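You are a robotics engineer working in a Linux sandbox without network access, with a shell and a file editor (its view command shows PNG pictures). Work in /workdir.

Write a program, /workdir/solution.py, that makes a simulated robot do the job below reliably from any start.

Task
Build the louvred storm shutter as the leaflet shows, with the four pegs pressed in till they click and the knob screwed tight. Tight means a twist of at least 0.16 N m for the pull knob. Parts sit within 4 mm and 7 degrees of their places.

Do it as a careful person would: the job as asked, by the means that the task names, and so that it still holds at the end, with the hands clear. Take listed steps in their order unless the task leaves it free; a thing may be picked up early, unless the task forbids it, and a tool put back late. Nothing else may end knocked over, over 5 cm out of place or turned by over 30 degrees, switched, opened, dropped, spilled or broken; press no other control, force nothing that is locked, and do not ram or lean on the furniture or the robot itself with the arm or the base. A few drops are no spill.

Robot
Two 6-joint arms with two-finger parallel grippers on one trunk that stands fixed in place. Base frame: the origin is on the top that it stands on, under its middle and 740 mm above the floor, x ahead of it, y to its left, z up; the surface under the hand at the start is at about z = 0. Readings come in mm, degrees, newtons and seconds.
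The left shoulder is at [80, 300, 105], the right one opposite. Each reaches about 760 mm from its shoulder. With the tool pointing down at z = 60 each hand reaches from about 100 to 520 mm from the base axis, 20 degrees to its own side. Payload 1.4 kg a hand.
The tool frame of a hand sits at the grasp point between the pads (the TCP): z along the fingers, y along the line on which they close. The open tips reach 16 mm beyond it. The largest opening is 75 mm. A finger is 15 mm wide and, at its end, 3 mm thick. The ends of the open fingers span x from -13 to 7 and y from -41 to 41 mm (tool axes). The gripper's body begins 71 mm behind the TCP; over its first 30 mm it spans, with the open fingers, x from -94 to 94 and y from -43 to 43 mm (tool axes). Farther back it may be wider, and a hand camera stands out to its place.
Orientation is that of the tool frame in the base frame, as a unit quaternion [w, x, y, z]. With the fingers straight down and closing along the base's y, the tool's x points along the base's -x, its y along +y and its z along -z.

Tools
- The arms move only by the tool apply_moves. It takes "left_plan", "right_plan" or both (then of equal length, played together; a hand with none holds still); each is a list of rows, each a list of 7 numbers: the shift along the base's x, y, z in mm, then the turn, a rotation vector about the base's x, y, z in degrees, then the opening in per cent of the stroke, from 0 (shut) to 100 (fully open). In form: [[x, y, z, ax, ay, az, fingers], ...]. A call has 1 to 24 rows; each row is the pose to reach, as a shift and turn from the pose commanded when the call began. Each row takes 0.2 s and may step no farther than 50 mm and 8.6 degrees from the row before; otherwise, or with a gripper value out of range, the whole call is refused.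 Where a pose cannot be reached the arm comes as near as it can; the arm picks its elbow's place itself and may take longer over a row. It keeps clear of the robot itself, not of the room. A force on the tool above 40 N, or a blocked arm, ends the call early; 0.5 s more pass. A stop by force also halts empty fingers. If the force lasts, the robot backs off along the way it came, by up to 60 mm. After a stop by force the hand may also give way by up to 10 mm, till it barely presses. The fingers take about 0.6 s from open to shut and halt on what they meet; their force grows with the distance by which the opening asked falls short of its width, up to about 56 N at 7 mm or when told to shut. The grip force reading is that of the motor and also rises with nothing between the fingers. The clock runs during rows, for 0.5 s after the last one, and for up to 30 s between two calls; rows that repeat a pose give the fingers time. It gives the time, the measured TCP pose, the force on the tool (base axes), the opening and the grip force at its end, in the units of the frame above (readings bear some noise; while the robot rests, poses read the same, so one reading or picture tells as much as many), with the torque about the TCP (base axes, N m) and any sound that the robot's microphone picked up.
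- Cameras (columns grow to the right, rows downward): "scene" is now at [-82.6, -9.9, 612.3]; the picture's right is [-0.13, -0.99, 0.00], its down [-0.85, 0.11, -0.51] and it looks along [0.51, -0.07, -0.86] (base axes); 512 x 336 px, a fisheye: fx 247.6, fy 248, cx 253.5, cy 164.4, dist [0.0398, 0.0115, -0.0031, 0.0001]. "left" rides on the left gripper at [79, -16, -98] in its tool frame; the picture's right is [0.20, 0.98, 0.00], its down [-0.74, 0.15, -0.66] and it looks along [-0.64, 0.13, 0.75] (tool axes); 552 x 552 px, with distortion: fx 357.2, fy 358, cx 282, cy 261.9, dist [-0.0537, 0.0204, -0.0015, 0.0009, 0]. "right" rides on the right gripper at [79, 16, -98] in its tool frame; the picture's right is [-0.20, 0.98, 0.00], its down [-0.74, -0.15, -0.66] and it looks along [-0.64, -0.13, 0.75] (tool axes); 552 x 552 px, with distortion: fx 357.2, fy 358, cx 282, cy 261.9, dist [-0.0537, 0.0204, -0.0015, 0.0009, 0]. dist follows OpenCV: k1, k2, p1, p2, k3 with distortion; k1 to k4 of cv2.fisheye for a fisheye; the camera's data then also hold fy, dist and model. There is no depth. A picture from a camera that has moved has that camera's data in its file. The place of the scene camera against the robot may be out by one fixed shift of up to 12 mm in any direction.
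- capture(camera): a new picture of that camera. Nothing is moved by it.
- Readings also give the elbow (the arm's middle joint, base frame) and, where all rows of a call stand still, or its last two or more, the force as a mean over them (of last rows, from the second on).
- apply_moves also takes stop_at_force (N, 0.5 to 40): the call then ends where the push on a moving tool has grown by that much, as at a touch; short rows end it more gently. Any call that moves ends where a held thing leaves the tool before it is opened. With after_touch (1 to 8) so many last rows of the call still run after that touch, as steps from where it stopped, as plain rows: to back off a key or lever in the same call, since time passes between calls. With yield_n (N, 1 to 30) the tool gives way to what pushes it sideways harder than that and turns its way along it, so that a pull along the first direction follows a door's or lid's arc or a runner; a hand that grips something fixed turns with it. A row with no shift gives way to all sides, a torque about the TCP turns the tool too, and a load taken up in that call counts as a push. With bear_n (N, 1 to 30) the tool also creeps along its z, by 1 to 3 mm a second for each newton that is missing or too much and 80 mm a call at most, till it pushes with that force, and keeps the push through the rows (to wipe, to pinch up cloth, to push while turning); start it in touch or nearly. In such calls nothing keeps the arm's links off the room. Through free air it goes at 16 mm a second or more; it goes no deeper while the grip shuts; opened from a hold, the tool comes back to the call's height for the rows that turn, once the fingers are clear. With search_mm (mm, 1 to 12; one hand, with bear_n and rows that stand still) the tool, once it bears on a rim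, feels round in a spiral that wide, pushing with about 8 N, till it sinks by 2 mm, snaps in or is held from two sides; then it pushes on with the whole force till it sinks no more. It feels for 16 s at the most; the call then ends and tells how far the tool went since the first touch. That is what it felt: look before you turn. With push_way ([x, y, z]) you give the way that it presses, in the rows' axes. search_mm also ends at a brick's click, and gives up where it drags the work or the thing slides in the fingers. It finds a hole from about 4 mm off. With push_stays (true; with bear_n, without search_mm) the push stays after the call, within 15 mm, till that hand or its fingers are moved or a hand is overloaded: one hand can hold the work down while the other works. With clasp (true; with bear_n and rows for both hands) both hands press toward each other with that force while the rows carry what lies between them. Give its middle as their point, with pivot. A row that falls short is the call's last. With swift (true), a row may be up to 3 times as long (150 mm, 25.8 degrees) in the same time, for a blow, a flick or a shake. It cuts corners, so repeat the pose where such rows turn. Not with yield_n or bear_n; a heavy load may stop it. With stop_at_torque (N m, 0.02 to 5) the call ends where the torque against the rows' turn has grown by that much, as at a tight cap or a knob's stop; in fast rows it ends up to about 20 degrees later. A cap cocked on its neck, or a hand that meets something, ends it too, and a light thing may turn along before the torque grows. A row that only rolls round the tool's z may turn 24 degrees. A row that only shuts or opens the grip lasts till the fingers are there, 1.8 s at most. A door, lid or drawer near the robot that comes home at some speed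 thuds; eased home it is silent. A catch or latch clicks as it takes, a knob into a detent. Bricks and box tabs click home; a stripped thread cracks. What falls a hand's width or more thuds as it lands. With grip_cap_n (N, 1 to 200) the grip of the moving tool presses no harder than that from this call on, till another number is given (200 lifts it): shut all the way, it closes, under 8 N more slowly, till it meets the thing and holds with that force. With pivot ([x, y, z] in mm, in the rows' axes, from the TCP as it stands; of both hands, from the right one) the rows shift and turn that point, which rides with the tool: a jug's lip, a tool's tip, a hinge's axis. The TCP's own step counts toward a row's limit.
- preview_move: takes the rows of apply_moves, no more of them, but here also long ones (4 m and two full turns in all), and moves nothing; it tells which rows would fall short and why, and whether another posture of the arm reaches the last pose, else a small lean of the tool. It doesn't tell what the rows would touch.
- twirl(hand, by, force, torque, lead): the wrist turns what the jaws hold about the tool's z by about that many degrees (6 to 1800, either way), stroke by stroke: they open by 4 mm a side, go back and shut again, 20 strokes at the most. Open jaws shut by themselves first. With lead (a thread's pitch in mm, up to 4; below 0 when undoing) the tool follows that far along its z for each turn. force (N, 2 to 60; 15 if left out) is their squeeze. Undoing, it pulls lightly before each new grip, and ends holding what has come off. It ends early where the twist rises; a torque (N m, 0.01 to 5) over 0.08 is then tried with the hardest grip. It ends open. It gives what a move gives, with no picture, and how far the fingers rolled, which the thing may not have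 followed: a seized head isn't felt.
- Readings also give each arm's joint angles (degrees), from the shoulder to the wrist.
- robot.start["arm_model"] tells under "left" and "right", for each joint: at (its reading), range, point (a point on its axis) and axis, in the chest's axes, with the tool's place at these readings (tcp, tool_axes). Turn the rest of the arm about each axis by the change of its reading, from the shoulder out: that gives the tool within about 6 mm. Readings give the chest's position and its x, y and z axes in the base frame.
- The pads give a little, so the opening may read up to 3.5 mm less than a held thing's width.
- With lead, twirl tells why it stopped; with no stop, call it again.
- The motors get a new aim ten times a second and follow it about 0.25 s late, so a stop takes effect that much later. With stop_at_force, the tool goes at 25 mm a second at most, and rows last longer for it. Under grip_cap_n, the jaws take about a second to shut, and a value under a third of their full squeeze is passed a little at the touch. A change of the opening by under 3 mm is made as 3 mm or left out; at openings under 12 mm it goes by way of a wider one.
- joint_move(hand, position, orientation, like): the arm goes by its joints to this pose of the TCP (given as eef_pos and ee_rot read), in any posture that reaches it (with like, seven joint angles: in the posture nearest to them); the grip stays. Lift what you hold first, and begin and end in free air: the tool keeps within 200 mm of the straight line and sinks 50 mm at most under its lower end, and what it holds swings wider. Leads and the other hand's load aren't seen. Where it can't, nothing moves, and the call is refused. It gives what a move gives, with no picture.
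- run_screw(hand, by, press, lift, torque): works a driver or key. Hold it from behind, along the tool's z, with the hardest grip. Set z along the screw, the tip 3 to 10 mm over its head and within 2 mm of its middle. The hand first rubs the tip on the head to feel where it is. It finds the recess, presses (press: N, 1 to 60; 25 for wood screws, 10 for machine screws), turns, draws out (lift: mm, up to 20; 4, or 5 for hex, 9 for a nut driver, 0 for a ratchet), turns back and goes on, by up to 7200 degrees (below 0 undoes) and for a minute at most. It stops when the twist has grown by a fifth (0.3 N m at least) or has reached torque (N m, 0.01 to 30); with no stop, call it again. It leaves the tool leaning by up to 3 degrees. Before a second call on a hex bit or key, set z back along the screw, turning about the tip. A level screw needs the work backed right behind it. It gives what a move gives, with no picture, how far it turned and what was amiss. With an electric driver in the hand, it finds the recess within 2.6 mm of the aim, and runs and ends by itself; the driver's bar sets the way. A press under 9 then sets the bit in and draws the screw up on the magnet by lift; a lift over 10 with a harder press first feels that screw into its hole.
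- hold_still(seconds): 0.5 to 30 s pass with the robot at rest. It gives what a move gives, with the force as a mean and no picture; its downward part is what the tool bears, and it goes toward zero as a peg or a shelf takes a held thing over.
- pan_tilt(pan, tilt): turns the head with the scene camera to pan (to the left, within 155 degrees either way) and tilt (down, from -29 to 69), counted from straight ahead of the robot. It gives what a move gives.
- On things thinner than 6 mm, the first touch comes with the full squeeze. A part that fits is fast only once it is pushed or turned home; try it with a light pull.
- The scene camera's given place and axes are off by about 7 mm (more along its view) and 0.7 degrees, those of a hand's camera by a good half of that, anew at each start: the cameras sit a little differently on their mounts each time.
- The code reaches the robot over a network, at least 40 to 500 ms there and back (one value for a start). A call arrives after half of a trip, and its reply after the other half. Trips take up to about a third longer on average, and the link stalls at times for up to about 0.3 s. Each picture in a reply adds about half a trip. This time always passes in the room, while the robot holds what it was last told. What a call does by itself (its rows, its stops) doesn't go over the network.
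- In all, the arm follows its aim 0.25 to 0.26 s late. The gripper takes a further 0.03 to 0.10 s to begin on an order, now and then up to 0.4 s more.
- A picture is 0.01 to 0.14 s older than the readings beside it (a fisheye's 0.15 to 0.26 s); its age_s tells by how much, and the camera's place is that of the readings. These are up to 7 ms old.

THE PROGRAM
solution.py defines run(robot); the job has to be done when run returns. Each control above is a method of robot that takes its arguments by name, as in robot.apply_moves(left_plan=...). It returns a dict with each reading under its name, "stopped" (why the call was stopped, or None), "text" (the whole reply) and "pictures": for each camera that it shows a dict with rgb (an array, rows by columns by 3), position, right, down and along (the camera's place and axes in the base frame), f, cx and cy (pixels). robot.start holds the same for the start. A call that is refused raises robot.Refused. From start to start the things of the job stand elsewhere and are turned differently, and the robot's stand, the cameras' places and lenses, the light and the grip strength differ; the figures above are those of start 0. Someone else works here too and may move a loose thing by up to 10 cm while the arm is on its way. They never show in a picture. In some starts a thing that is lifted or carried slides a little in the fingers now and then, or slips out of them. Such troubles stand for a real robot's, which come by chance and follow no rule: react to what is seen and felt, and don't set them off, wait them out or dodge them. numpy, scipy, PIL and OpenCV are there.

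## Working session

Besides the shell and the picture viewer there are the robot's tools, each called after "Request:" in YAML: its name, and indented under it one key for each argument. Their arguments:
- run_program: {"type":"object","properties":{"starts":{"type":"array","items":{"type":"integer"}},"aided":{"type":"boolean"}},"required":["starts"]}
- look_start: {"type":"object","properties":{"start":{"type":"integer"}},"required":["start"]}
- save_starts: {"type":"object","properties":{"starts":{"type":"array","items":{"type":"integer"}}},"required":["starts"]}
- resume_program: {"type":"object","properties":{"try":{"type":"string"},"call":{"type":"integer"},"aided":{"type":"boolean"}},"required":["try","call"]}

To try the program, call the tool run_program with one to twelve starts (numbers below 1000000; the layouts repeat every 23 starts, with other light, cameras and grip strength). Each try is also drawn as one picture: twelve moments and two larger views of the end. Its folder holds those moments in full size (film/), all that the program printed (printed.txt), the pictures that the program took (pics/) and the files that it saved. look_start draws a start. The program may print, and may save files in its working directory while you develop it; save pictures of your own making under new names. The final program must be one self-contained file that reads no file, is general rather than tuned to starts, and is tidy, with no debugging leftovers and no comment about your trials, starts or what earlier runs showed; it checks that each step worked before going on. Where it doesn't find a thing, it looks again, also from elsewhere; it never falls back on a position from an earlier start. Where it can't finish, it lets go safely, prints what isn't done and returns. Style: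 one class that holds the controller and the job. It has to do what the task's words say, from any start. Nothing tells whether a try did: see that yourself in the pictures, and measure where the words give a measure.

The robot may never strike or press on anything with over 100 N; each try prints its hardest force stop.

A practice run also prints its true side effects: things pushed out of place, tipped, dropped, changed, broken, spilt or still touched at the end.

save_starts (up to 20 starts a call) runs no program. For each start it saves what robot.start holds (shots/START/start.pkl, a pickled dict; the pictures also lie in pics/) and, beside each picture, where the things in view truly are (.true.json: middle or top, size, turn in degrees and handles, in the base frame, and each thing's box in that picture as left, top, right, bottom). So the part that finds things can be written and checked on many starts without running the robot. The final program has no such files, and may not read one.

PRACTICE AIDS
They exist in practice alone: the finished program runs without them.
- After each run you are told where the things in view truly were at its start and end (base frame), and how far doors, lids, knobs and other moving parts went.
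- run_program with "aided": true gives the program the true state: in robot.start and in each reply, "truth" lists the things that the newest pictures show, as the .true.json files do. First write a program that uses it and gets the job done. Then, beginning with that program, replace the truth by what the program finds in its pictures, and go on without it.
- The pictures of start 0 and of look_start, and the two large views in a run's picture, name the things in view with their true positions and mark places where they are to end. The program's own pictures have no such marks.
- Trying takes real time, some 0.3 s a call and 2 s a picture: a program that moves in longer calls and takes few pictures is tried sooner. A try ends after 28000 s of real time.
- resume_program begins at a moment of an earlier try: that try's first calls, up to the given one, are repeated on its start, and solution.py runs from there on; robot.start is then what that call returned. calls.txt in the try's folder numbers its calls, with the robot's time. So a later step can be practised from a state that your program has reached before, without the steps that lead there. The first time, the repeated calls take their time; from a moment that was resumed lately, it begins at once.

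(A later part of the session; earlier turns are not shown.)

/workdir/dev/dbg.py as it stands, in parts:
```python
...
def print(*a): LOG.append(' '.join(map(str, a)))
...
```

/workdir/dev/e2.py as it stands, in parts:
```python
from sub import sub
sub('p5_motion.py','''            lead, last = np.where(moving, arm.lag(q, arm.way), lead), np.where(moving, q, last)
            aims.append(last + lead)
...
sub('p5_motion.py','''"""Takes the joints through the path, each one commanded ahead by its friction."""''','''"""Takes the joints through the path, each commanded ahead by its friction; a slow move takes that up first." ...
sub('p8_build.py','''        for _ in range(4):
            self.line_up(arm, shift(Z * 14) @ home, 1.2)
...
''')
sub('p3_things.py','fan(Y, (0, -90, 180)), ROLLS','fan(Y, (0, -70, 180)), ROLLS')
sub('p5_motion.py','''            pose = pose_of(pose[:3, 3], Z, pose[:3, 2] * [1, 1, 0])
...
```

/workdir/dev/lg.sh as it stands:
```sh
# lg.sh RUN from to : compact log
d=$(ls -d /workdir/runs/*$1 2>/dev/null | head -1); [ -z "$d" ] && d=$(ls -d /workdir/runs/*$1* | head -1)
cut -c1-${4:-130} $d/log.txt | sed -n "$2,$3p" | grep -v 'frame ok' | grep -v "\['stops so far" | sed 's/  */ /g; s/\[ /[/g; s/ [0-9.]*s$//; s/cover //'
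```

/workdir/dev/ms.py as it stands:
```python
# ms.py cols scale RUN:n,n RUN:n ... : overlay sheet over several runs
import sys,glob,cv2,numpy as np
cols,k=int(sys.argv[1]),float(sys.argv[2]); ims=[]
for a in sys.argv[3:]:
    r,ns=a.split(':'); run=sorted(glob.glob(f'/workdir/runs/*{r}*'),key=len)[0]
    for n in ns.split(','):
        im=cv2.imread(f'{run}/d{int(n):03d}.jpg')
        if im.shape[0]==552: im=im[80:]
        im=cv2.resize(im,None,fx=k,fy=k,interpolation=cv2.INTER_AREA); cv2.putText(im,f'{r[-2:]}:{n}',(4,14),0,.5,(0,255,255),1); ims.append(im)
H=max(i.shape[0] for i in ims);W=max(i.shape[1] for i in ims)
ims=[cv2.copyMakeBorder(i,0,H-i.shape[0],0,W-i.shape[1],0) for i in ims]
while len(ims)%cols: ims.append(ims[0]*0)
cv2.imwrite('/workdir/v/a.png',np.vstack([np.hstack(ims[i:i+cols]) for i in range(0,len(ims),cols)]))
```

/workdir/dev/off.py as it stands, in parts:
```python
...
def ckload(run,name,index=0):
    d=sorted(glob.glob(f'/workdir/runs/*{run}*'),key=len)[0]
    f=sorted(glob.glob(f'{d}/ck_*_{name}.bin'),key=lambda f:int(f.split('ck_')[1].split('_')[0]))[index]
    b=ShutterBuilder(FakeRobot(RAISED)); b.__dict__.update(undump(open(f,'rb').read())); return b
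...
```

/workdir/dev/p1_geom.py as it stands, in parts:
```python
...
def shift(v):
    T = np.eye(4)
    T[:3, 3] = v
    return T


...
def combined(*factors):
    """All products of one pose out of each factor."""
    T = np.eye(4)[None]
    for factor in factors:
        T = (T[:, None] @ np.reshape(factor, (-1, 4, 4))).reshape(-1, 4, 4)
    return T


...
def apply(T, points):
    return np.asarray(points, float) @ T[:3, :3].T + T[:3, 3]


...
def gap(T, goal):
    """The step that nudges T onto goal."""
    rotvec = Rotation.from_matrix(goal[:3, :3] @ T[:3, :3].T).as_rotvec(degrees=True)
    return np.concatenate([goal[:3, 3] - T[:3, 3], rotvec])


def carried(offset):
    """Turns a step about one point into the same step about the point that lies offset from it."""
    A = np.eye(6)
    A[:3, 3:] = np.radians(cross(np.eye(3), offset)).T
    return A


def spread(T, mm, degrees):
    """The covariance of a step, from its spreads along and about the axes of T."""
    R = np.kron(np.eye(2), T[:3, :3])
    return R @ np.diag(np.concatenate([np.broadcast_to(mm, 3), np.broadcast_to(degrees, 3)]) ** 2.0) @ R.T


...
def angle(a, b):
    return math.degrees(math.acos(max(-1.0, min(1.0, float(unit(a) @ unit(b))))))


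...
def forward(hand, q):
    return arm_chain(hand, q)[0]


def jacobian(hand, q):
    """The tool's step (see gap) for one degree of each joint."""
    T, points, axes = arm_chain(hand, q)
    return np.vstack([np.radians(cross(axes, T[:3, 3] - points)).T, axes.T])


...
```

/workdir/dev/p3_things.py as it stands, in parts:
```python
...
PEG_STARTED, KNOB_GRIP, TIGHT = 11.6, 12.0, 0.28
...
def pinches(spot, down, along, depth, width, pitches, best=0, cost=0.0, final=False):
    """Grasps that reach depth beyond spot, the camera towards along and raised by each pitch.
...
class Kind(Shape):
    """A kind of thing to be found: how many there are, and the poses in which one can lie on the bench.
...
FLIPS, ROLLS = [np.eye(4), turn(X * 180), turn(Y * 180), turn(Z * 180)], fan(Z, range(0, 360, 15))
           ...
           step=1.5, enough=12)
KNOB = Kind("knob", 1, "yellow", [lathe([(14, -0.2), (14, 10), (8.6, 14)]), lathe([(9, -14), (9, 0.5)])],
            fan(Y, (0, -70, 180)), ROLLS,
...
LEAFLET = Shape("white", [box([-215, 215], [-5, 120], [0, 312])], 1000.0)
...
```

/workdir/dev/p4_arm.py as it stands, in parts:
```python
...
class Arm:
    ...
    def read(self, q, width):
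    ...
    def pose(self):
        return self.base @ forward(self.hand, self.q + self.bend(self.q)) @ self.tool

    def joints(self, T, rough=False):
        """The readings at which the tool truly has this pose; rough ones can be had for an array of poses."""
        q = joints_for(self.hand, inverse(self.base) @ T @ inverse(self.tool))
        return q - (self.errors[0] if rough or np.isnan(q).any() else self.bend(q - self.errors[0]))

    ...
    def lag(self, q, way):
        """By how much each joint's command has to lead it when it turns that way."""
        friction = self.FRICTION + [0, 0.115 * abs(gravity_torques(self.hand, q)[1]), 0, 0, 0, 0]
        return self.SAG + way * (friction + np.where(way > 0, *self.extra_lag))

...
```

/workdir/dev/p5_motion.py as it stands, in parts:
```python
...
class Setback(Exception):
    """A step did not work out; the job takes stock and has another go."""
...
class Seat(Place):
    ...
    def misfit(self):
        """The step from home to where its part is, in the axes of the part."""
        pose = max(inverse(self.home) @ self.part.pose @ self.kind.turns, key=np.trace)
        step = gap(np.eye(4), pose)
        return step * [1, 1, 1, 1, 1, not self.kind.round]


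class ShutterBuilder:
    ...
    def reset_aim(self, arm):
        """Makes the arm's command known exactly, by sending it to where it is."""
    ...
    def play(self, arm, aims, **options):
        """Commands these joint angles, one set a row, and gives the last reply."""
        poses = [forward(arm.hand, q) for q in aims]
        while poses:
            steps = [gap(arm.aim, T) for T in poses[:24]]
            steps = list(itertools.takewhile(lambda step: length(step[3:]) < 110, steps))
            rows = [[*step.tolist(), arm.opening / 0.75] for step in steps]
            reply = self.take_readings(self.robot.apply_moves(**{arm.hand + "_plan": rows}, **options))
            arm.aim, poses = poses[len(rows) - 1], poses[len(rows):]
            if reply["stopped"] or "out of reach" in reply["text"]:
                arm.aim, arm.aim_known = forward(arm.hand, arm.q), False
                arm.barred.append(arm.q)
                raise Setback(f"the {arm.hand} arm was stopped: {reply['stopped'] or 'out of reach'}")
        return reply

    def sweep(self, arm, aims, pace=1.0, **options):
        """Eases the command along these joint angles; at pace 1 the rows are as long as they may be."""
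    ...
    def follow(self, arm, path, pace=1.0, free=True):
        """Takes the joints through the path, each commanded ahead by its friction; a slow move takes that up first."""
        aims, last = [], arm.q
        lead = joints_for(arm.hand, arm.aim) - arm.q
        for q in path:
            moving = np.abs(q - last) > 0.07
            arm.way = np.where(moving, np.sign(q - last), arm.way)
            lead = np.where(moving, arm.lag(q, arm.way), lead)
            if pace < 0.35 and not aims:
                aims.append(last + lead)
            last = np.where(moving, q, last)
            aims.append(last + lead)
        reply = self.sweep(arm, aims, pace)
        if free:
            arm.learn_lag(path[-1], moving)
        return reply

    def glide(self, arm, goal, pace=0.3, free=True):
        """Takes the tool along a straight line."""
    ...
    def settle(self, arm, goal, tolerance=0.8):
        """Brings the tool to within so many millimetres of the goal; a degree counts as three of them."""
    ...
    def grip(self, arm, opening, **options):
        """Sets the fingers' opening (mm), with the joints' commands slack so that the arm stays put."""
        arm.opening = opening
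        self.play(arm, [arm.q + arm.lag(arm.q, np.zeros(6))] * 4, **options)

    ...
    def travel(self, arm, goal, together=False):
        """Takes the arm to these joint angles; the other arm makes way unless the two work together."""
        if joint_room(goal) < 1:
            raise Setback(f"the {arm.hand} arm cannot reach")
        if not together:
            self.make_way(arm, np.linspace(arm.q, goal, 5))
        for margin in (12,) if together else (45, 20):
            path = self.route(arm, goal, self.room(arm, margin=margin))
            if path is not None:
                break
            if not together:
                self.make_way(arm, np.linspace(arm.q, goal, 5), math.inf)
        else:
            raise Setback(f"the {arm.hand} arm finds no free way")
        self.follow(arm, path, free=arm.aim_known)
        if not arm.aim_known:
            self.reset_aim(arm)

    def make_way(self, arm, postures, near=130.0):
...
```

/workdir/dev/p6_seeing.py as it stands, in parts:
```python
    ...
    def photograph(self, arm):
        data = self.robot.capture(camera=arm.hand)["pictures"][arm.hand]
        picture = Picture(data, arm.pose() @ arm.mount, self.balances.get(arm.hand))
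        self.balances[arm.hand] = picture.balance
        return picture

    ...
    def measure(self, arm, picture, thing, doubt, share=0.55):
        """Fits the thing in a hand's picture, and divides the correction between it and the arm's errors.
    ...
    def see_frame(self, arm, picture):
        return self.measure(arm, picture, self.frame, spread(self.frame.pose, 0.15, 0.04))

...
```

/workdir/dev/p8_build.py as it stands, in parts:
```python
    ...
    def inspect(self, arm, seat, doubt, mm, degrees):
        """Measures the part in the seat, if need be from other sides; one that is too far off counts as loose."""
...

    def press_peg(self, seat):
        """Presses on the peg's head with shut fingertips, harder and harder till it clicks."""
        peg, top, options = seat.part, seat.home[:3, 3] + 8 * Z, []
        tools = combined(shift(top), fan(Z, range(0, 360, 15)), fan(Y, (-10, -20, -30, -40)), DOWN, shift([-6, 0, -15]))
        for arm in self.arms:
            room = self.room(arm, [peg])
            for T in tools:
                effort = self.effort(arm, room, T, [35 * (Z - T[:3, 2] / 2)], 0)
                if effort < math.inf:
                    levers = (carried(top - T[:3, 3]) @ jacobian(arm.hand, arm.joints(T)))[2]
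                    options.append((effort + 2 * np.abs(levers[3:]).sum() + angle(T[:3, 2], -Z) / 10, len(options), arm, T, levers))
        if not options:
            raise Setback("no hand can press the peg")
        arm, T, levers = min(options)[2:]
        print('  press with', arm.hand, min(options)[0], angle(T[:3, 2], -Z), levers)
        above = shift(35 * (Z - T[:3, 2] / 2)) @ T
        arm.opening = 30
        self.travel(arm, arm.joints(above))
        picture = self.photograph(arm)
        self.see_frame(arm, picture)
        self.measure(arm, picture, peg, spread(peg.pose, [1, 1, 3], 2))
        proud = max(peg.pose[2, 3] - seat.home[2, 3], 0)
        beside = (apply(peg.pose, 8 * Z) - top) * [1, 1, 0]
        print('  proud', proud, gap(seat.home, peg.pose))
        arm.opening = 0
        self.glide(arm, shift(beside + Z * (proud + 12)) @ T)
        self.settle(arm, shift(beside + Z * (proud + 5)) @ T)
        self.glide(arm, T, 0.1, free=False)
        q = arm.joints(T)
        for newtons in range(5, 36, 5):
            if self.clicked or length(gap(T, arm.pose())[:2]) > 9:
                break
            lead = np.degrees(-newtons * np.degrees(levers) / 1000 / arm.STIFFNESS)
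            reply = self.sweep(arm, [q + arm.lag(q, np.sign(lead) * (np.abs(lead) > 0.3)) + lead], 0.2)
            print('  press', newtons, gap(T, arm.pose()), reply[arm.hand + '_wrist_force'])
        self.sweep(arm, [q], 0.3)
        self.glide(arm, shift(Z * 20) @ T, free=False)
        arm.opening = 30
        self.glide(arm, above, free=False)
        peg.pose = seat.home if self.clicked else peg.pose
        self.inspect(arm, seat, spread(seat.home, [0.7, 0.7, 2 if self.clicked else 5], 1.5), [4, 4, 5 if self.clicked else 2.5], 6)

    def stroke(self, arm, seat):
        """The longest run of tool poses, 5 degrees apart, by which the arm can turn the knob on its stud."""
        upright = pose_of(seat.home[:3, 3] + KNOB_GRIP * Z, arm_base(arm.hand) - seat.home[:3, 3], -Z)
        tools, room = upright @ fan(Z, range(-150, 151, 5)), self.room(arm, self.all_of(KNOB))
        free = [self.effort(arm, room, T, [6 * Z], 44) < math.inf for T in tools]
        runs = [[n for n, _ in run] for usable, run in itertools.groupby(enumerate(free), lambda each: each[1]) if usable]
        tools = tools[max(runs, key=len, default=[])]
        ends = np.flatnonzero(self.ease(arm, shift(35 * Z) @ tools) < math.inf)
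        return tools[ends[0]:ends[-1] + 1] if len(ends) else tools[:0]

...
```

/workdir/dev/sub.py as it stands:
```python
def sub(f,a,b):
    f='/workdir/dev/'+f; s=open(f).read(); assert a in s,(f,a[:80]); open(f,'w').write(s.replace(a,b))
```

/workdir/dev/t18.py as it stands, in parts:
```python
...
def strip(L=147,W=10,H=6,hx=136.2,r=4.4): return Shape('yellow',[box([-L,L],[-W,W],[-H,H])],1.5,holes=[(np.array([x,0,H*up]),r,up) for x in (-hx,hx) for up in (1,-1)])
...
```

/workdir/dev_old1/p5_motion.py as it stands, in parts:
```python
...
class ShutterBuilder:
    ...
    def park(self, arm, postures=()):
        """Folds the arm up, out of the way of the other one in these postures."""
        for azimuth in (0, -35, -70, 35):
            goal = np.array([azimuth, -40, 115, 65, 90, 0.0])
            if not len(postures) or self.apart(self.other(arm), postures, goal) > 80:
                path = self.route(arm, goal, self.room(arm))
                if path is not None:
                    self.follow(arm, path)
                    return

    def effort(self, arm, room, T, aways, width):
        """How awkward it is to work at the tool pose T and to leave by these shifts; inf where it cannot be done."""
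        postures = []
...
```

```bash
cd /workdir/dev; cat > t45.py <<'E'
import sys,glob,re
for d in sorted(glob.glob(f'/workdir/runs/*{sys.argv[1]}*')):
    cur=None
    for i,l in enumerate(open(d+'/log.txt'),1):
        n=lambda s:[float(x) for x in re.findall(r'-?\d+\.?\d*(?:e-?\d+)?',s)]
        if 'press with' in l:
            v=n(l); cur=f"{d[-2:]} {l.split()[2][0]} lean{v[1]:.0f} "
        elif cur and l.strip().startswith('proud'): cur+=f"proud{n(l)[0]:.1f} "
        elif cur and l.strip().startswith('press'):
            v=n(l); cur+=f"|{v[0]:.0f}:{(v[1]**2+v[2]**2)**.5:.0f},{v[3]:.1f},F{v[-1]:.0f}"
        elif cur and 'snap' in l: cur+=' SNAP'
        elif cur and 'seated' in l: print(cur,'z',n(l)[2]); cur=None
        elif cur and 'SETBACK' in l: print(cur,l.strip()[8:70]); cur=None
E
python t45.py 036
```

```text
46 l lean10 proud9.8 |5:3,4.0,F8|10:3,3.3,F13 SNAP|15:1,-3.3,F17 z -0.38
46 r lean10 proud10.0 |5:4,6.3,F10|10:3,5.2,F15|15:3,4.6,F20|20:3,3.4,F24|25:2,-1.5,F27|30:2,-2.1,F31 SNAP the right arm was stopped: stopped in row 3 (right hand): the 
46 r lean10 proud10.0  z -0.45
46 l lean10 proud9.7 |5:2,4.1,F13 SNAP|10:5,-0.3,F15 z -2.63
46 r lean10 proud7.9 |5:4,5.7,F17|10:4,5.7,F20 SNAP|15:1,-0.9,F21 z -1.01
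47 r lean10 proud9.2 |5:0,4.5,F10 SNAP|10:3,-0.6,F13 z -2.13
47 r lean10 proud9.6 |5:3,3.7,F9|10:4,1.5,F14 SNAP|15:4,-3.1,F18 z -0.2
47 r lean10 proud8.5 |5:3,4.5,F12|10:4,3.7,F18|15:4,1.6,F17 SNAP|20:4,-2.3,F23 z -2.07
47 r lean10 proud8.6 |5:5,6.2,F12|10:5,5.8,F18|15:5,5.4,F22|20:3,1.9,F25|25:3,0.6,F29|30:4,0.2,F34|35:4,-0.3,F37 z 8.99
47 r lean10 proud8.4 |5:2,6.2,F12 SNAP|10:3,-0.2,F13 z -2.65
49 r lean10 proud9.5 |5:1,2.7,F13 SNAP|10:3,-1.2,F12 z -3.07
49 r lean10 proud10.2 |5:2,4.2,F9|10:2,2.0,F14 SNAP|15:1,-3.0,F16 z -0.79
49 r lean10 proud9.5 |5:4,6.1,F13 SNAP|10:1,-0.3,F12 z -2.22
49 r lean10 proud7.3 |5:5,6.1,F15|10:6,5.6,F19|15:6,3.3,F22|20:6,1.3,F25|25:6,0.6,F27|30:6,0.2,F33|35:6,-0.3,F35 z 8.69
52 r lean10 proud9.5 |5:3,4.2,F10|10:3,3.7,F16|15:3,3.0,F20|20:2,0.8,F24|25:2,-3.9,F27|30:1,-4.3,F30 SNAP the right arm was stopped: stopped in row 4 (right hand): the 
52 r lean20 proud9.5  z -0.13
52 r lean10 proud10.2 |5:1,4.1,F12 SNAP|10:3,-1.3,F13 z -1.81
54 l lean10 proud8.3 |5:2,3.8,F12|10:3,0.6,F15 SNAP|15:4,-1.7,F18 z -2.61
54 r lean20 proud10.2 |5:6,7.4,F11|10:4,3.9,F14 SNAP|15:3,-3.2,F18 z -0.45
54 l lean10 proud9.4 |5:2,4.1,F12 SNAP|10:3,-0.6,F14 z -1.8
55 l lean10 proud9.5 |5:1,4.1,F12|10:3,2.4,F15 SNAP|15:5,-1.6,F16 z -2.83
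55 r lean10 proud7.8 |5:4,5.4,F11|10:4,5.4,F16|15:5,4.8,F22|20:4,0.2,F25|25:4,-0.9,F29|30:3,-1.9,F32|35:4,-1.9,F36 z 6.97
55 r lean10 proud8.5 |5:2,6.0,F10|10:1,4.9,F16 SNAP|15:1,-0.5,F20 z -0.36
55 r lean20 proud8.8 |5:4,5.0,F9|10:4,4.1,F13|15:3,3.1,F16|20:2,0.2,F22|25:2,-5.7,F25 the right arm was stopped: stopped in row 4 (right hand): the 
55 r lean30 proud6.3 |5:0,4.5,F10|10:0,3.1,F15 SNAP|15:3,-2.7,F19 z 0.5
55 r lean10 proud8.9 |5:5,6.5,F15|10:5,6.0,F19|15:5,4.3,F24|20:5,1.4,F26|25:5,1.0,F30|30:5,0.6,F36|35:5,0.6,F38 z 9.78
55 r lean10 proud10.1 |5:4,5.5,F14|10:4,5.1,F17|15:4,4.6,F23|20:3,0.9,F24|25:3,0.1,F30|30:3,0.1,F33|35:3,0.1,F37 z 12.58
56 l lean10 proud10.1 |5:1,4.2,F10|10:4,1.9,F13|15:5,0.9,F20|20:6,-1.3,F23|25:7,-5.4,F26|30:8,-6.8,F30 SNAP|35:8,-10.9,F33 z -2.83
56 l lean10 proud9.0 |5:3,2.9,F9|10:3,1.9,F13|15:5,0.4,F18|20:6,-1.4,F22|25:8,-5.6,F27|30:8,-7.8,F30|35:9,-9.4,F34 z -1.26
56 l lean10 proud7.3 |5:3,3.4,F12|10:4,1.8,F16|15:5,0.6,F19|20:8,-2.1,F21|25:10,-3.0,F24 z 0.66
56 l lean10 proud8.1 |5:3,4.6,F10 SNAP|10:2,-0.3,F12 z -2.49
57 r lean10 proud9.9 |5:1,4.0,F12|10:4,0.5,F15 SNAP|15:4,-1.4,F20 z -2.73
57 r lean10 proud10.2 |5:1,4.1,F13 SNAP|10:3,-0.9,F15 z -1.88
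57 r lean10 proud10.8 |5:4,4.4,F12|10:7,1.9,F16 SNAP|15:7,-0.8,F19 z -3.04
57 r lean10 proud9.2 |5:1,4.8,F12 SNAP|10:1,1.0,F12 z -0.99
58 l lean10 proud11.7 |5:0,4.1,F10|10:1,1.9,F14 SNAP|15:2,-2.2,F19 z -0.36
58 r lean10 proud9.3 |5:5,3.3,F10|10:4,1.6,F12 SNAP|15:2,-3.3,F17 z 0.23
58 l lean10 proud10.7 |5:1,3.8,F14 SNAP|10:4,0.0,F13 z -2.27
58 r lean10 proud8.6 |5:1,3.6,F13 SNAP|10:3,0.1,F13 z -2.15
59 r lean20 proud11.4 |5:2,4.8,F10|10:2,4.1,F14|15:1,1.9,F18 SNAP the right arm was stopped: stopped in row 5 (right hand): the 
59 l lean20 proud11.4  z -0.17
59 r lean10 proud9.9 |5:3,5.9,F11 SNAP|10:1,-0.5,F15 z 0.32
59 l lean10 proud9.8 |5:4,5.0,F13|10:4,4.3,F17 SNAP|15:3,-2.7,F19 z -0.32
```

```bash
cd /workdir/dev; cp p8_build.py /tmp/p8_before.py; python - <<'E'
from sub import sub
import re
s=open('p8_build.py').read()
a=s.index('    def press_peg'); b=s.index('    def stroke')
new='''    def press_peg(self, seat):
        """Takes the peg's head from above and presses it straight down, harder and harder till it clicks."""
        peg, options = seat.part, []
        for arm in self.arms:
            room = self.room(arm, [peg])
            for T in combined(seat.home, ROLLS, [grasp.pose for grasp in PEG_PRESSES]):
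                effort = self.effort(arm, room, T, [35 * Z], 30)
                if effort < math.inf:
                    levers = (carried(seat.home[:3, 3] - T[:3, 3]) @ jacobian(arm.hand, arm.joints(T)))[2]
                    options.append((effort + 2 * np.abs(levers[3:]).sum() + angle(T[:3, 2], -Z) / 10, len(options), arm, T, levers))
        if not options:
            raise Setback("no hand can press the peg")
        arm, T, levers = min(options)[2:]
        print('  press with', arm.hand, min(options)[0], angle(T[:3, 2], -Z), levers)
        arm.opening = 30
        self.travel(arm, arm.joints(shift(40 * Z) @ T))
        picture = self.photograph(arm)
        self.see_frame(arm, picture)
        self.measure(arm, picture, peg, spread(peg.pose, [1, 1, 3], 2))
        print('  proud', seat.misfit()[2], gap(seat.home, peg.pose))
        self.glide(arm, shift(Z * seat.misfit()[2]) @ T)
        self.settle(arm, shift(Z * seat.misfit()[2]) @ T)
        self.grip(arm, 0)
        print('  width', arm.width)
        for newtons in range(4, 29, 3):
            if self.clicked or not 12 < arm.width < 18:
                break
            q = arm.joints(shift(Z * (gap(T, arm.pose())[2] - 1)) @ T)
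            lead = np.degrees(-newtons * np.degrees(levers) / 1000 / arm.STIFFNESS)
            reply = self.sweep(arm, [q + arm.lag(q, np.sign(lead) * (np.abs(lead) > 0.1)) + lead], 0.2)
            print('  press', newtons, gap(T, arm.pose()), reply[arm.hand + '_wrist_force'])
        self.grip(arm, 0)
        self.grip(arm, 30)
        self.glide(arm, shift(35 * Z) @ T, free=False)
        peg.pose = seat.home if self.clicked else peg.pose
        self.inspect(arm, seat, spread(seat.home, [1, 1, 2 if self.clicked else 5], 2), [5, 5, PEG_STARTED + 0.5], 10)
        if seat.misfit()[2] > 5 or not self.clicked:
            arm.barred.append(arm.joints(T))
            raise Setback("the peg has not clicked")

'''
open('p8_build.py','w').write(s[:a]+new+s[b:])
sub('p3_things.py','KNOB = Kind("knob"','PEG_PRESSES = pinches(np.array([0, 0, 8]), -Z, X, 12, 16, range(-40, 11, 10))\nKNOB = Kind("knob"')
sub('p5_motion.py','''                arm.aim, arm.aim_known = forward(arm.hand, arm.q), False
                arm.barred.append(arm.q)
''','''                for each in self.arms if reply["stopped"] else [arm]:
                    each.aim, each.aim_known = forward(each.hand, each.q), False
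                arm.barred.append(arm.q)
''')
sub('p5_motion.py','''        if free:
            arm.learn_lag''','''        if free and arm.aim_known:
            arm.learn_lag''')
sub('p5_motion.py','''        self.follow(arm, path, free=arm.aim_known)
        if not arm.aim_known:
            self.reset_aim(arm)
''','''        self.follow(arm, path)
        if not arm.aim_known or np.abs(arm.q - goal).max() > 2:
            self.reset_aim(arm)
            self.follow(arm, [goal], 0.5)
''')
E
grep -n "out of reach" /workdir/runs/036_start49/texts.txt | head -3; cat ck.py; ls /workdir/runs/036_start{49,55,56,47}/ck*peg*
```

```text
1741:right hand out of reach, approached as far as the arm can: row 4 (row 4: the arm would meet the robot's body; short by 4.0 mm and 0.0 degrees)
1873:right hand out of reach, approached as far as the arm can: row 4 (row 4: the arm would meet the robot's body; short by 5.0 mm and 0.0 degrees)
2005:right hand out of reach, approached as far as the arm can: row 4 (row 4: the arm would meet the robot's body; short by 4.0 mm and 0.0 degrees)
import sys,glob,base64
# ck.py RUN seatname -> ck_.py
f=sorted(glob.glob(f'/workdir/runs/*{sys.argv[1]}*/ck_*_{sys.argv[2]}.bin'),key=lambda f:int(f.split('ck_')[1].split('_')[0]))[int(sys.argv[3]) if len(sys.argv)>3 else 0]
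n=int(f.split('ck_')[1].split('_')[0]); open('/workdir/dev/ck_.py','w').write(f'CK = {base64.b64encode(open(f,"rb").read())!r}\nCK_CALL = {n}\n'); print(f.split('/')[3],'call',n)
/workdir/runs/036_start47/ck_1009_peg4.bin
/workdir/runs/036_start47/ck_1155_peg4.bin
/workdir/runs/036_start47/ck_658_peg1.bin
/workdir/runs/036_start47/ck_726_peg2.bin
/workdir/runs/036_start47/ck_833_peg2.bin
/workdir/runs/036_start47/ck_902_peg3.bin
/workdir/runs/036_start49/ck_1088_peg4.bin
/workdir/runs/036_start49/ck_1418_peg4.bin
/workdir/runs/036_start49/ck_1460_peg4.bin
/workdir/runs/036_start49/ck_1499_peg4.bin
/workdir/runs/036_start49/ck_1587_peg4.bin
/workdir/runs/036_start49/ck_1685_peg4.bin
/workdir/runs/036_start49/ck_1732_peg4.bin
/workdir/runs/036_start49/ck_1762_peg4.bin
/workdir/runs/036_start49/ck_1896_peg4.bin
/workdir/runs/036_start49/ck_598_peg1.bin
/workdir/runs/036_start49/ck_690_peg2.bin
/workdir/runs/036_start49/ck_747_peg3.bin
/workdir/runs/036_start49/ck_846_peg3.bin
/workdir/runs/036_start55/ck_1042_peg2.bin
/workdir/runs/036_start55/ck_1133_peg2.bin
/workdir/runs/036_start55/ck_1239_peg3.bin
/workdir/runs/036_start55/ck_1435_peg3.bin
/workdir/runs/036_start55/ck_1760_peg3.bin
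/workdir/runs/036_start55/ck_1819_peg4.bin
/workdir/runs/036_start55/ck_1980_peg4.bin
/workdir/runs/036_start55/ck_2135_peg4.bin
/workdir/runs/036_start55/ck_2351_peg4.bin
/workdir/runs/036_start55/ck_2445_peg4.bin
/workdir/runs/036_start55/ck_2643_peg4.bin
/workdir/runs/036_start55/ck_2735_peg4.bin
/workdir/runs/036_start55/ck_2752_peg4.bin
/workdir/runs/036_start55/ck_2827_peg4.bin
/workdir/runs/036_start55/ck_580_peg1.bin
/workdir/runs/036_start55/ck_703_peg2.bin
/workdir/runs/036_start56/ck_426_peg1.bin
/workdir/runs/036_start56/ck_618_peg2.bin
/workdir/runs/036_start56/ck_736_peg3.bin
/workdir/runs/036_start56/ck_845_peg3.bin
/workdir/runs/036_start56/ck_982_peg4.bin
```

```bash
cd /workdir/dev; sh lg.sh 036_start49 62 100 200; grep -n "out of reach" /workdir/runs/036_start49/moves.txt | cut -c1-170; n=$(grep -n "out of reach" /workdir/runs/036_start49/moves.txt | head -1 | cut -d: -f1); sed -n "$((n-5)),$((n+3))p" /workdir/runs/036_start49/moves.txt | cut -c1-170
```

```text
 #23 l slat ok n228 0.95/1.0 x1 d [3.7 1.7 3.2 -0.1 -0.3 0.1]
 plan @[375. 71.]>R3>@[324. -238.] t240
 #24 r slat ok n197 0.96/0.9 x1 d [-1.3 -1.7 0.7 -0.1 -0.4 -0. ]
 #25 r slat ok n219 0.95/1.0 x1 d [0. -0.7 -0.6 -0.2 0. -0.1]
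 #26 r slat* ok n88 0.97/1.0 x1 d [1.2 0.3 -0.8 -0.2 -0.2 0. ]
 plan @[375. 69.]>Rh>@[324. -238.] t262
 #27 r slat* ok n69 0.76/0.6 x5 d [0.8 0.2 -0.1 0. -0.6 -0.5]
 miss 3.9 [-1.01 1.2 -2.16 -0.15 0.59 0.39]
 lowered [0.11 0.36 0.57 -0.06 -0.17 0.13]
 TEXT 275.5 ["right hand out of reach, approached as far as the arm can: row 4 (row 4: the arm would meet the robot's body; short by 4.0 mm and 0.0 degrees)"]
SETBACK the right arm was stopped: out of reach
slat 3 t278 call141
 plan @[317. -294.]>Rh>@[324. -238.] t278
 #28 r slat* ok n68 0.74/0.6 x5 d [0.1 0.4 -0.2 0.1 0.1 0.2]
 miss 6.6 [4.55 0.63 -4.38 -1.44 0.01 0.2 ]
 #29 r slat* ok n70 0.75/0.7 x5 d [-0.3 -0.1 0.1 0.1 0. 0. ]
 miss 2.0 [-0.34 1.27 -0.95 0.03 0.2 0.12]
 lowered [-0.65 -0.65 -0.65 -0.04 0.26 -0.17]
 TEXT 287.9 ["right hand out of reach, approached as far as the arm can: row 4 (row 4: the arm would meet the robot's body; short by 5.0 mm and 0.0 degrees)"]
SETBACK the right arm was stopped: out of reach
slat 3 t290 call152
 plan @[318. -295.]>Rh>@[324. -238.] t290
 #30 r slat* ok n70 0.75/0.6 x5 d [0.2 0.2 -0.1 -0. -0. 0. ]
 miss 7.1 [4.77 0.63 -4.73 -1.4 -0.05 0.32]
 #31 r slat* ok n68 0.73/0.6 x5 d [-0.1 -0.4 0.4 0.1 -0.2 -0.2]
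 miss 2.4 [-0.07 1.39 -0.46 -0.15 0.28 0.45]
 lowered [-0.54 0.04 0.19 -0.04 0.28 -0.12]
 TEXT 300.1 ["right hand out of reach, approached as far as the arm can: row 4 (row 4: the arm would meet the robot's body; short by 4.0 mm and 0.0 degrees)"]
SETBACK the right arm was stopped: out of reach
 forget slat [137. -759. 16.]
slat 3 t319 call173
 look_at [137. -759. 10.] None
 #32 r frame NO n0 0.00/0.0 x2 d [0. 0. 0. 0. 0. 0.]
 #32 r peg block ok n139 0.87/0.7 x1 d [1.8 5.1 -1.3 -0.1 2.5 -1.1]
64:t275.5 r rows5 q[-26.2 -18.7 138.3  50.6  45.6 -13.7] lead[-1.3 -1.5  1.1  2.  -1.4 -1.6] p[ 273.4 -279.5   80.5] F[2.9, -0.9, 0.6] w5.1 right hand out of reach, appro
69:t287.9 r rows5 q[-26.4 -18.7 138.3  50.3  45.9 -13.6] lead[-1.  -1.7  1.3  2.1 -1.5 -1.4] p[ 274.2 -281.3   79.9] F[4.2, -1.2, 1.0] w5.1 right hand out of reach, appro
74:t300.1 r rows5 q[-26.4 -18.7 138.   50.9  45.9 -13.7] lead[-0.9 -1.5  1.4  1.7 -1.4 -1.4] p[ 273.6 -281.1   81.1] F[3.2, -1.0, 1.2] w5.1 right hand out of reach, appro
t262.3 r rows10 q[ 57.4  34.8  60.3  70.1 105.2  50.1] lead[-0.3  1.3 -1.3  1.  -0.1 -0.5] p[328.3  63.9 109.9] F[-5.7, -8.5, -4.4] w5.1 
t268.6 r rows20 q[-28.6 -17.3 134.9  53.8  45.  -15.8] lead[-0.6 -0.8  0.6 -0.9 -1.2 -0.9] p[ 277.9 -289.5   91.6] F[3.6, -1.5, 1.0] w5.1 
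t270.6 r rows3 q[-28.1 -17.3 135.   53.8  45.8 -15.8] lead[ 0.3  0.7  0.5  1.   0.7 -0.9] p[ 277.5 -290.3   90.1] F[-0.4, 0.1, 1.5] w5.1 
t272.0 r rows3 q[-27.6 -17.  135.   54.   45.7 -15.9] lead[ 0.2  0.7 -1.1  1.  -1.3 -0.8] p[ 276.3 -288.2   89. ] F[-2.2, 1.9, -2.3] w5.1 
t274.0 r rows6 q[-25.7 -17.9 137.7  49.9  45.6 -12.9] lead[ 0.2 -0.6  0.7 -0.9 -1.2  0.6] p[ 277.5 -280.6   81.1] F[1.4, -4.3, 0.5] w5.1 
t275.5 r rows5 q[-26.2 -18.7 138.3  50.6  45.6 -13.7] lead[-1.3 -1.5  1.1  2.  -1.4 -1.6] p[ 273.4 -279.5   80.5] F[2.9, -0.9, 0.6] w5.1 right hand out of reach, approach
t277.9 r rows8 q[-34.8 -14.7 127.   67.7  44.  -26.4] lead[ 0.2  1.1 -2.  -0.4 -0.1  0.7] p[ 267.9 -307.6  118.9] F[-1.2, 5.0, -2.4] w5.1 
t280.3 r rows4 q[-29.6 -17.2 134.6  56.5  44.1 -17.6] lead[ 1.1 -0.2  0.  -2.2  2.2  1.6] p[ 272.3 -289.2   94.6] F[1.9, -5.9, 0.8] w5.1 
t283.4 r rows3 q[-28.1 -17.2 134.9  53.8  45.5 -15.6] lead[ 0.5 -0.2  0.8 -1.   0.9  0.7] p[ 277.5 -289.7   90.3] F[2.4, -2.9, 2.6] w5.1 
```

```bash
cd /workdir/runs; grep -h "out of reach" 036*/moves.txt | sed 's/lead\[[^]]*\]//; s/F\[[^]]*\]//; s/  */ /g; s/hand out of reach, approached as far as the arm can//' | cut -c1-220
```

```text
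t811.9 r rows3 q[-11.2 -10.3 134.8 58. 92.1 -13.3] p[ 216.9 -338.4 36.7] w38.0 right : row 1 (row 1: the arm would meet the robot's body; short by 4.0 mm and 2.0 degrees)
t855.0 r rows7 q[-11. -11.2 133.7 59.9 92. -12.7] p[ 216.5 -336.6 44.3] w38.0 right : row 5 (row 5: the arm would meet the robot's body; short by 5.0 mm and 0.0 degrees)
t1803.9 r rows30 q[ 99.9 -32.1 136.8 66.3 94.2 21.2] p[ 32.7 -159. 79.4] w35.6 right : row 4 (row 4: the arm would meet the robot's body; short by 3.0 mm and 2.0 degrees)
t275.5 r rows5 q[-26.2 -18.7 138.3 50.6 45.6 -13.7] p[ 273.4 -279.5 80.5] w5.1 right : row 4 (row 4: the arm would meet the robot's body; short by 4.0 mm and 0.0 degrees)
t287.9 r rows5 q[-26.4 -18.7 138.3 50.3 45.9 -13.6] p[ 274.2 -281.3 79.9] w5.1 right : row 4 (row 4: the arm would meet the robot's body; short by 5.0 mm and 0.0 degrees)
t300.1 r rows5 q[-26.4 -18.7 138. 50.9 45.9 -13.7] p[ 273.6 -281.1 81.1] w5.1 right : row 4 (row 4: the arm would meet the robot's body; short by 4.0 mm and 0.0 degrees)
t261.9 r rows6 q[-26.1 -27.7 146.9 39. 45.9 -2.9] p[ 261.5 -276.2 80.7] w5.1 right : row 2 (row 2: the arm would meet the robot's body; short by 3.0 mm and 1.0 degrees)
t272.8 r rows5 q[-26. -27.3 146.2 40.1 46.1 -3.5] p[ 260.9 -276.4 81.4] w5.1 right : row 2 (row 2: the arm would meet the robot's body; short by 4.0 mm and 1.0 degrees)
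t284.1 r rows6 q[-25.9 -27. 146.4 39.9 46. -3.4] p[ 260.5 -275.5 79.9] w5.1 right : row 3 (row 3: the arm would meet the robot's body; short by 6.0 mm and 1.0 degrees)
t945.0 r rows5 q[ 7.7 -15.7 138.1 60.9 89.5 8.5] p[ 189. -274.7 40.9] w38.2 right : row 4 (row 4: the arm would meet the robot's body; short by 5.0 mm and 0.0 degrees)
t2132.3 r rows5 q[ 82.4 -24.8 136.4 71. 89.9 81.5] p[ 27.2 -144.7 70.5] w59.1 right : row 2 (row 2: the arm would meet the robot's body; short by 8.0 mm and 0.0 degrees)
t1774.9 r rows8 q[ 63.6 -28.6 150.7 54.3 47.5 -91. ] p[ 78. -151.5 20.3] w33.7 right : row 7 (row 7: the arm would meet the robot's body; short by 5.0 mm and 0.0 degrees)
t1812.1 r rows2 q[ 88.8 -31. 148.7 48.6 68.5 -62.9] p[ 71.2 -152.6 18.3] w33.7 right : row 1 (row 1: the arm would meet the robot's body; short by 4.0 mm and 1.0 degrees)
```

```bash
cd /workdir/dev; sh lg.sh 036_start59 494 516 170; sh lg.sh 036_start56 205 232 170; grep -n "survey" /workdir/runs/036_start59/log.txt | tail -1 | cut -c1-400
```

```text
 press 10 [3.73 -0.39 4.34 -0.31 -0.49 0.25] [-0.3, 2.6, 17.1]
 TEXT 1587.2 ['heard: snap']
 press 15 [2.59 2.24 -2.71 1.29 0.07 0.12] [-1.5, 1.3, 19.4]
 #168 l peg ok n47 0.94/0.9 x1 d [0.6 0.1 -0.3 -0.2 -0. -0. ]
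 seated [0.52 0.14 -0.32 -0.2 -0.03 -0. ]
peg 4 t1594 call1053
SETBACK no hand can bring a peg to its seat
peg 4 t1594 call1053
 look_at [619. -473. 8.] peg
 #169 r frame NO n0 0.00/0.0 x1 d [0. 0. 0. 0. 0. 0.]
 forget peg [619. -473. 8.]
 #169 r peg ok n78 0.74/0.8 x6 d [-0.7 0.8 -0.5 -2.4 -1.1 1.9]
SETBACK no hand can bring a peg to its seat
peg 4 t1612 call1058
 look_at [619. -471. 8.] peg
 #170 r frame NO n0 0.00/0.0 x1 d [0. 0. 0. 0. 0. 0.]
 forget peg [619. -471. 8.]
 look_at [619. -471. 10.] None
 #171 r frame NO n0 0.00/0.0 x1 d [0. 0. 0. 0. 0. 0.]
 #171 r peg ok n82 0.92/0.9 x1 d [0.5 0.4 0.2 -0.9 -0.3 2.8]
SETBACK no hand can bring a peg to its seat
peg 4 t1635 call1066
 lowered [-0.04 -1.8 -0.13 -0.07 0.19 0.15]
 lowered [0.8 -0.71 3. -0.78 -0.36 0.26]
 lowered [-0.53 -0.8 1.41 -0.28 -0.3 0.06]
 #69 l strip* ok n139 0.86/0.9 x1 d [0.1 -0. -0.1 -0. 0. 0. ]
 now [0.37 0.99 2.12 0.4 -0.5 0.07] [44.76 42.69]
 #70 l strip ok n169 0.98/0.9 x1 d [0.6 0.7 0.5 -0. 0.2 0. ]
 seated [0.61 -0.66 0.35 0.22 0.04 0.01]
strip 2 t555 call316
 plan @[469. -119.]>R1>@[227. 242.] t555
 #71 r strip ok n112 0.65/0.2 x14 d [-5.4 -0.9 -1.3 0.2 -0.1 0.3]
 #72 r strip NO n150 0.57/0.3 x14 d [1.8 5.5 1.4 -0. 0. -0.2]
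SETBACK the strip is not where it was
strip 2 t567 call323
 look_at [465. -120. 6.] strip
 forget strip [465. -120. 6.]
 #73 r strip ok n233 0.66/0.3 x14 d [2.3 -2.9 -3.7 0.9 0.7 -0.3]
 plan @[466. -87.]>R1>@[227. 242.] t570
 #74 r strip ok n109 0.69/0.2 x14 d [-6.3 -1.2 -1. 0.1 -0.1 0.4]
 #75 r strip NO n126 0.51/0.1 x14 d [2.2 -6. -0.2 -0.1 0.8 -0. ]
SETBACK the strip is not where it was
strip 2 t585 call332
 look_at [461. -88. 6.] strip
 forget strip [461. -88. 6.]
 #76 r strip ok n200 0.61/0.7 x13 d [10.8 -6.1 -9.4 -0.6 1.4 -0.1]
255:  survey [('?', [584.0, -216.0]), ('frame', [303.0, -162.0]), ('peg', [482.0, -178.0]), ('peg', [490.0, -308.0]), ('peg', [604.0, -478.0]), ('knob', [462.0, -366.0]), ('peg block', [280.0, -546.0]), ('cover strip', [216.0, -162.0]), ('cover strip', [390.0, -161.0]), ('peg', [61.0, -440.0]), ('rest', [276.0, -444.0])]
```

```bash
cd /workdir/dev; cat t26.py off.py
```

```text
from off import *
b=ckload(sys.argv[1],sys.argv[2],int(sys.argv[3]) if len(sys.argv)>3 else 0)
seat=next(s for s in b.seats if not s.done)
for a in b.arms: print(a.hand,a.errors[0],a.errors[3], a.load)
for p in b.loose(seat.kind): why(b,p,seat)
# offline harness: loads the dev parts
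import pickle,glob,json,os,sys,time
for f in ('p1_geom','p2_vision','p3_things','p4_arm'): pass
exec(''.join(open(f'/workdir/dev/{f}.py').read() for f in ('p1_geom','p2_vision','p3_things','p4_arm','p5_motion','p6_seeing','p7_job','p8_build')))
np.set_printoptions(precision=2,suppress=True,linewidth=170)
class FakeRobot:
    Refused=KeyError
    def __init__(s,q): s.start={h+'_joint angles':np.insert(q,2,0) for h in HANDS}; s.start.update({h+'_width':75. for h in HANDS}); s.start['text']=''
def grid(ims,cols,out='/workdir/v/a.png'):
    ims=list(ims)
    H=max(i.shape[0] for i in ims);W=max(i.shape[1] for i in ims)
    ims=[cv2.copyMakeBorder(i,0,H-i.shape[0],0,W-i.shape[1],0) for i in ims]
    while len(ims)%cols: ims.append(ims[0]*0)
    cv2.imwrite(out,np.vstack([np.hstack(ims[i:i+cols]) for i in range(0,len(ims),cols)]))
def mapimage(b,pics,k=.6):
    best=np.ones(MAP.shape[:2]); im=np.zeros(MAP.shape,np.float32)
    for p in pics:
        px=p.project(MAP+12*Z); off=np.abs(2*px/(p.size-1)-1).max(-1); u=off<best; best[u]=off[u]; im[u]=p.sample(p.rgb,px)[u]
    im=np.clip(im[...,::-1]*1.3,0,255).astype(np.uint8)
    for t in b.things:
        if t.shape in (TRUNK,FRAME): continue
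        for so in t.shape.solids[:1 if t.shape is LEAFLET else 9]:
            P=(apply(t.pose,so)[:,1::-1]-MAP[0,0,1::-1])/CELL
            cv2.polylines(im,[cv2.convexHull((P*8).astype(np.int32))],True,(0,255,0) if t.shape is not PEG else (255,255,0),1,cv2.LINE_AA,3)
    c=int((b.frame.pose[1,3]+1100)/2); im=im[:,max(c-390,0):c+300]
    return cv2.resize(im[::-1,::-1],None,fx=k,fy=k,interpolation=cv2.INTER_AREA)

SH={k.name:k for k in (FRAME,SLAT,STRIP,PEG,KNOB,RACK,BLOCK,REST)}; SH.update(leaflet=LEAFLET,trunk=TRUNK,wall=WALL,holder=HOLDER,battens=BATTENS,stud=STUD)
def layout(n):
    b=ShutterBuilder(FakeRobot(RAISED)); L=pickle.load(open(f'/workdir/dev/lay{n}.pkl','rb')); b.bench=L[-1][1]
    b.things=[Thing(SH[k],T@turn(X*-30*(k=='leaflet'))) for k,T in L[:-1]]; b.frame=b.all_of(FRAME)[0]; b.lay_out_seats()
    for a in b.arms: a.errors*=0
    if b.all_of(RACK): b.unpack(b.all_of(RACK)[0])
    return b
def chain_text(b,chain):
    o=[]
    for c in chain[1:-1]:
        if isinstance(c,Place): o.append('@')
        else:
            gs=chain[0].kind.grasps; o.append(c[0].hand[0].upper()+str(gs.index(c[1]) if c[1] in gs else 'h'))
    return '>'.join(o)
import zlib
_src=open('/workdir/dev/dbg.py').read(); exec(_src[_src.index('def statics'):_src.index('CK = None')])
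def ckload(run,name,index=0):
    d=sorted(glob.glob(f'/workdir/runs/*{run}*'),key=len)[0]
    f=sorted(glob.glob(f'{d}/ck_*_{name}.bin'),key=lambda f:int(f.split('ck_')[1].split('_')[0]))[index]
    b=ShutterBuilder(FakeRobot(RAISED)); b.__dict__.update(undump(open(f,'rb').read())); return b
def why(b,part,seat):
    kind=part.shape
    print('part',part.pose[:3,3],'x',part.pose[:3,0],'z',part.pose[:3,2],'sure',part.sure,'r',[round(length((part.pose[:3,3]-arm_base(h))[:2])) for h in HANDS])
    print('  near',[(getattr(t.shape,'name','?'),t.pose[:3,3].round().tolist(),round(heading(t.pose[:3,0]))) for t in b.things if t is not part and length(t.pose[:2,3]-part.pose[:2,3])<230])
    for nm,place in (('pick',Place(kind,part.pose)),('seat',seat)):
        for a in b.arms:
            room=b.room(a,[part]); o=[]
            for gi,g in enumerate(kind.grasps):
                if place is seat and not g.final: continue
                t=b.tools_at(place,g); e=b.ease(a,t).min() if len(t) else np.inf
                if e<np.inf: o.append(f'{gi}:{e:.1f}/{b.best_tool(a,room,place,g)[0]:.1f}')
            print('  ',nm,a.hand,' '.join(o))
def stored(run,n):
    d=sorted(glob.glob(f'/workdir/runs/*{run}*'),key=len)[0]
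    if d not in _ST: _ST[d]=pickle.load(open(d+'/store.pkl','rb'))
    e=next(e for e in _ST[d] if e['n']==n); return e,Picture(e['data'],e['pose'],e['balance'])
_ST={}

def _balks(self,arm,path,opening):
    o=[]
    for q in path:
        balls=tool_balls(arm.hand,opening,forward(arm.hand,q)); o.append((self.guard.distances(balls[:,:3])-balls[:,3]).min()<-16)
    return np.array(o)
ShutterBuilder.balks=_balks
```

```bash
cd /workdir/dev; python t26.py 036_start59 peg4 0 | cut -c1-400; python ms.py 3 0.7 036_start59:169,170 036_start56:71,72,73,76
```

```text
left [ 0.3   0.87  0.18 -0.24  0.4  -1.64] [-6.88 -1.38 -0.43  0.09 -1.5  -0.11] None
right [ 0.09  0.39 -0.21 -0.41  1.88  2.03] [-13.48   0.89  -2.19  -0.04  -0.97   0.09] None
part [ 619.19 -472.5     8.08] x [-0.02  0.02  1.  ] z [ 0.69  0.73 -0.01] sure False r [954, 585]
  near [('knob', [463.0, -366.0, 14.0], 23)]
   pick left 
   pick right 29:0.5/inf 30:0.7/inf 31:0.6/inf 32:1.0/inf 33:0.7/inf 34:0.6/inf 35:1.0/inf 36:0.7/inf 37:0.6/inf 40:0.5/inf
   seat left 0:0.4/1.9 1:0.5/0.9
   seat right 0:1.3/inf 1:1.1/6.6 2:0.9/6.1 3:0.9/4.9 4:0.9/4.7
```

View /workdir/v/a.png

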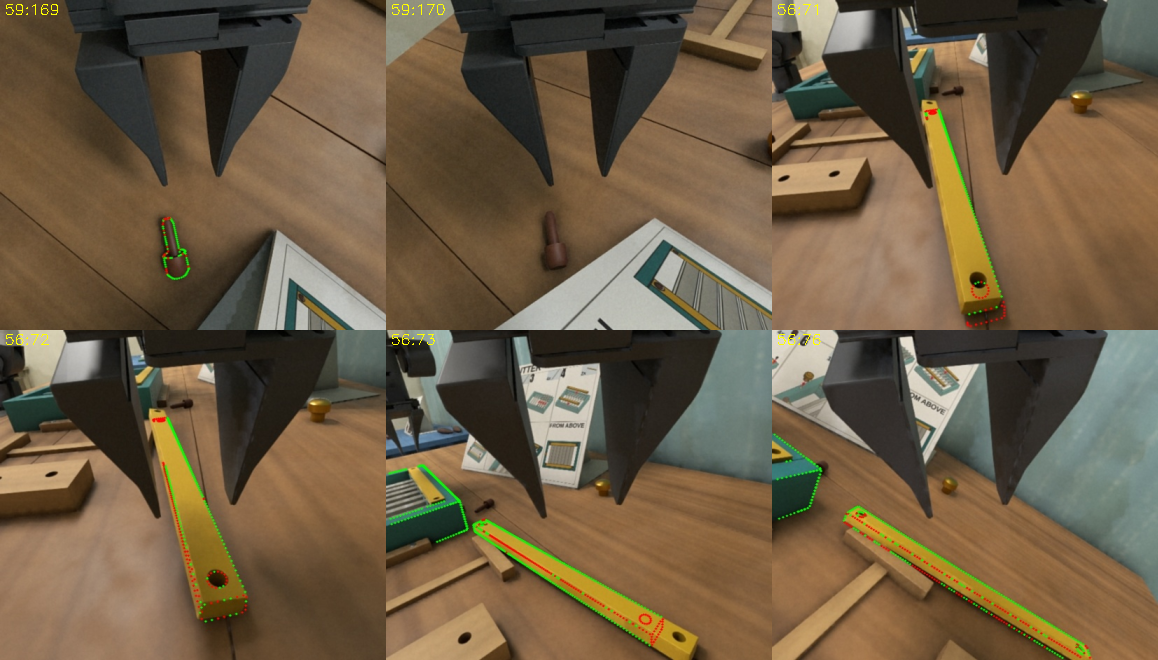

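```bash
cd /workdir/dev; ls /workdir/runs/036_start56 | grep -v "^d[0-9]\|^ck_"; cat t43.py; python - <<'E'
from off import *
b=ckload('036_start59','peg4',0)
for t in b.things:
    if t.shape is LEAFLET: print(t.pose, apply(t.pose,LEAFLET.corners).round())
E
```

```text
calls.txt
film
film.png
log.txt
moves.txt
pics
printed.txt
solution.py
store.pkl
texts.txt
# t43 RUN seat idx kind n,n,n : re-run spot on stored pictures
from off import *
b=ckload(sys.argv[1],sys.argv[2],int(sys.argv[3])); kind={'peg':PEG,'strip':STRIP,'knob':KNOB,'slat':SLAT}[sys.argv[4]]; V=len(sys.argv)>6
real=b.best_fit
def bf(*a,**k):
    f=real(*a,**k)
    if V: print(f'{f.share:.2f}/{f.ends:.1f} n{f.count}',f.pose[:3,3].round(),end=' | ')
    return f
b.best_fit=bf
for n in map(int,sys.argv[5].split(',')):
    for k in b.loose(kind): b.things.remove(k)
    e,p=stored(sys.argv[1],n); a=b.arms[e['hand']=='right']; a.q=e['q']; a.width=e['width']; a.load=None; p.pose=a.pose()@a.mount
    b.see_frame(a,p); b.spot(p,kind,a); print('\n>',n,[(t.pose[:3,3].round().tolist(),t.pose[2,2].round(1),round(float(t.score),2)) for t in b.loose(kind)])
if V: print([(getattr(t.shape,'name','?'),t.pose[:3,3].round().tolist(),t.sure) for t in b.things if t.shape in (REST,BLOCK)])
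[[  -0.08    0.86    0.5   584.  ]
 [  -1.     -0.07   -0.04 -216.  ]
 [   0.     -0.5     0.87    0.  ]
 [   0.      0.      0.      1.  ]] [[ 598.   -1.    2.]
 [ 753.  -15.  273.]
 [ 706.  -11.  -60.]
 [ 861.  -24.  210.]
 [ 561. -430.    2.]
 [ 717. -443.  273.]
 [ 669. -439.  -60.]
 [ 825. -452.  210.]]
```

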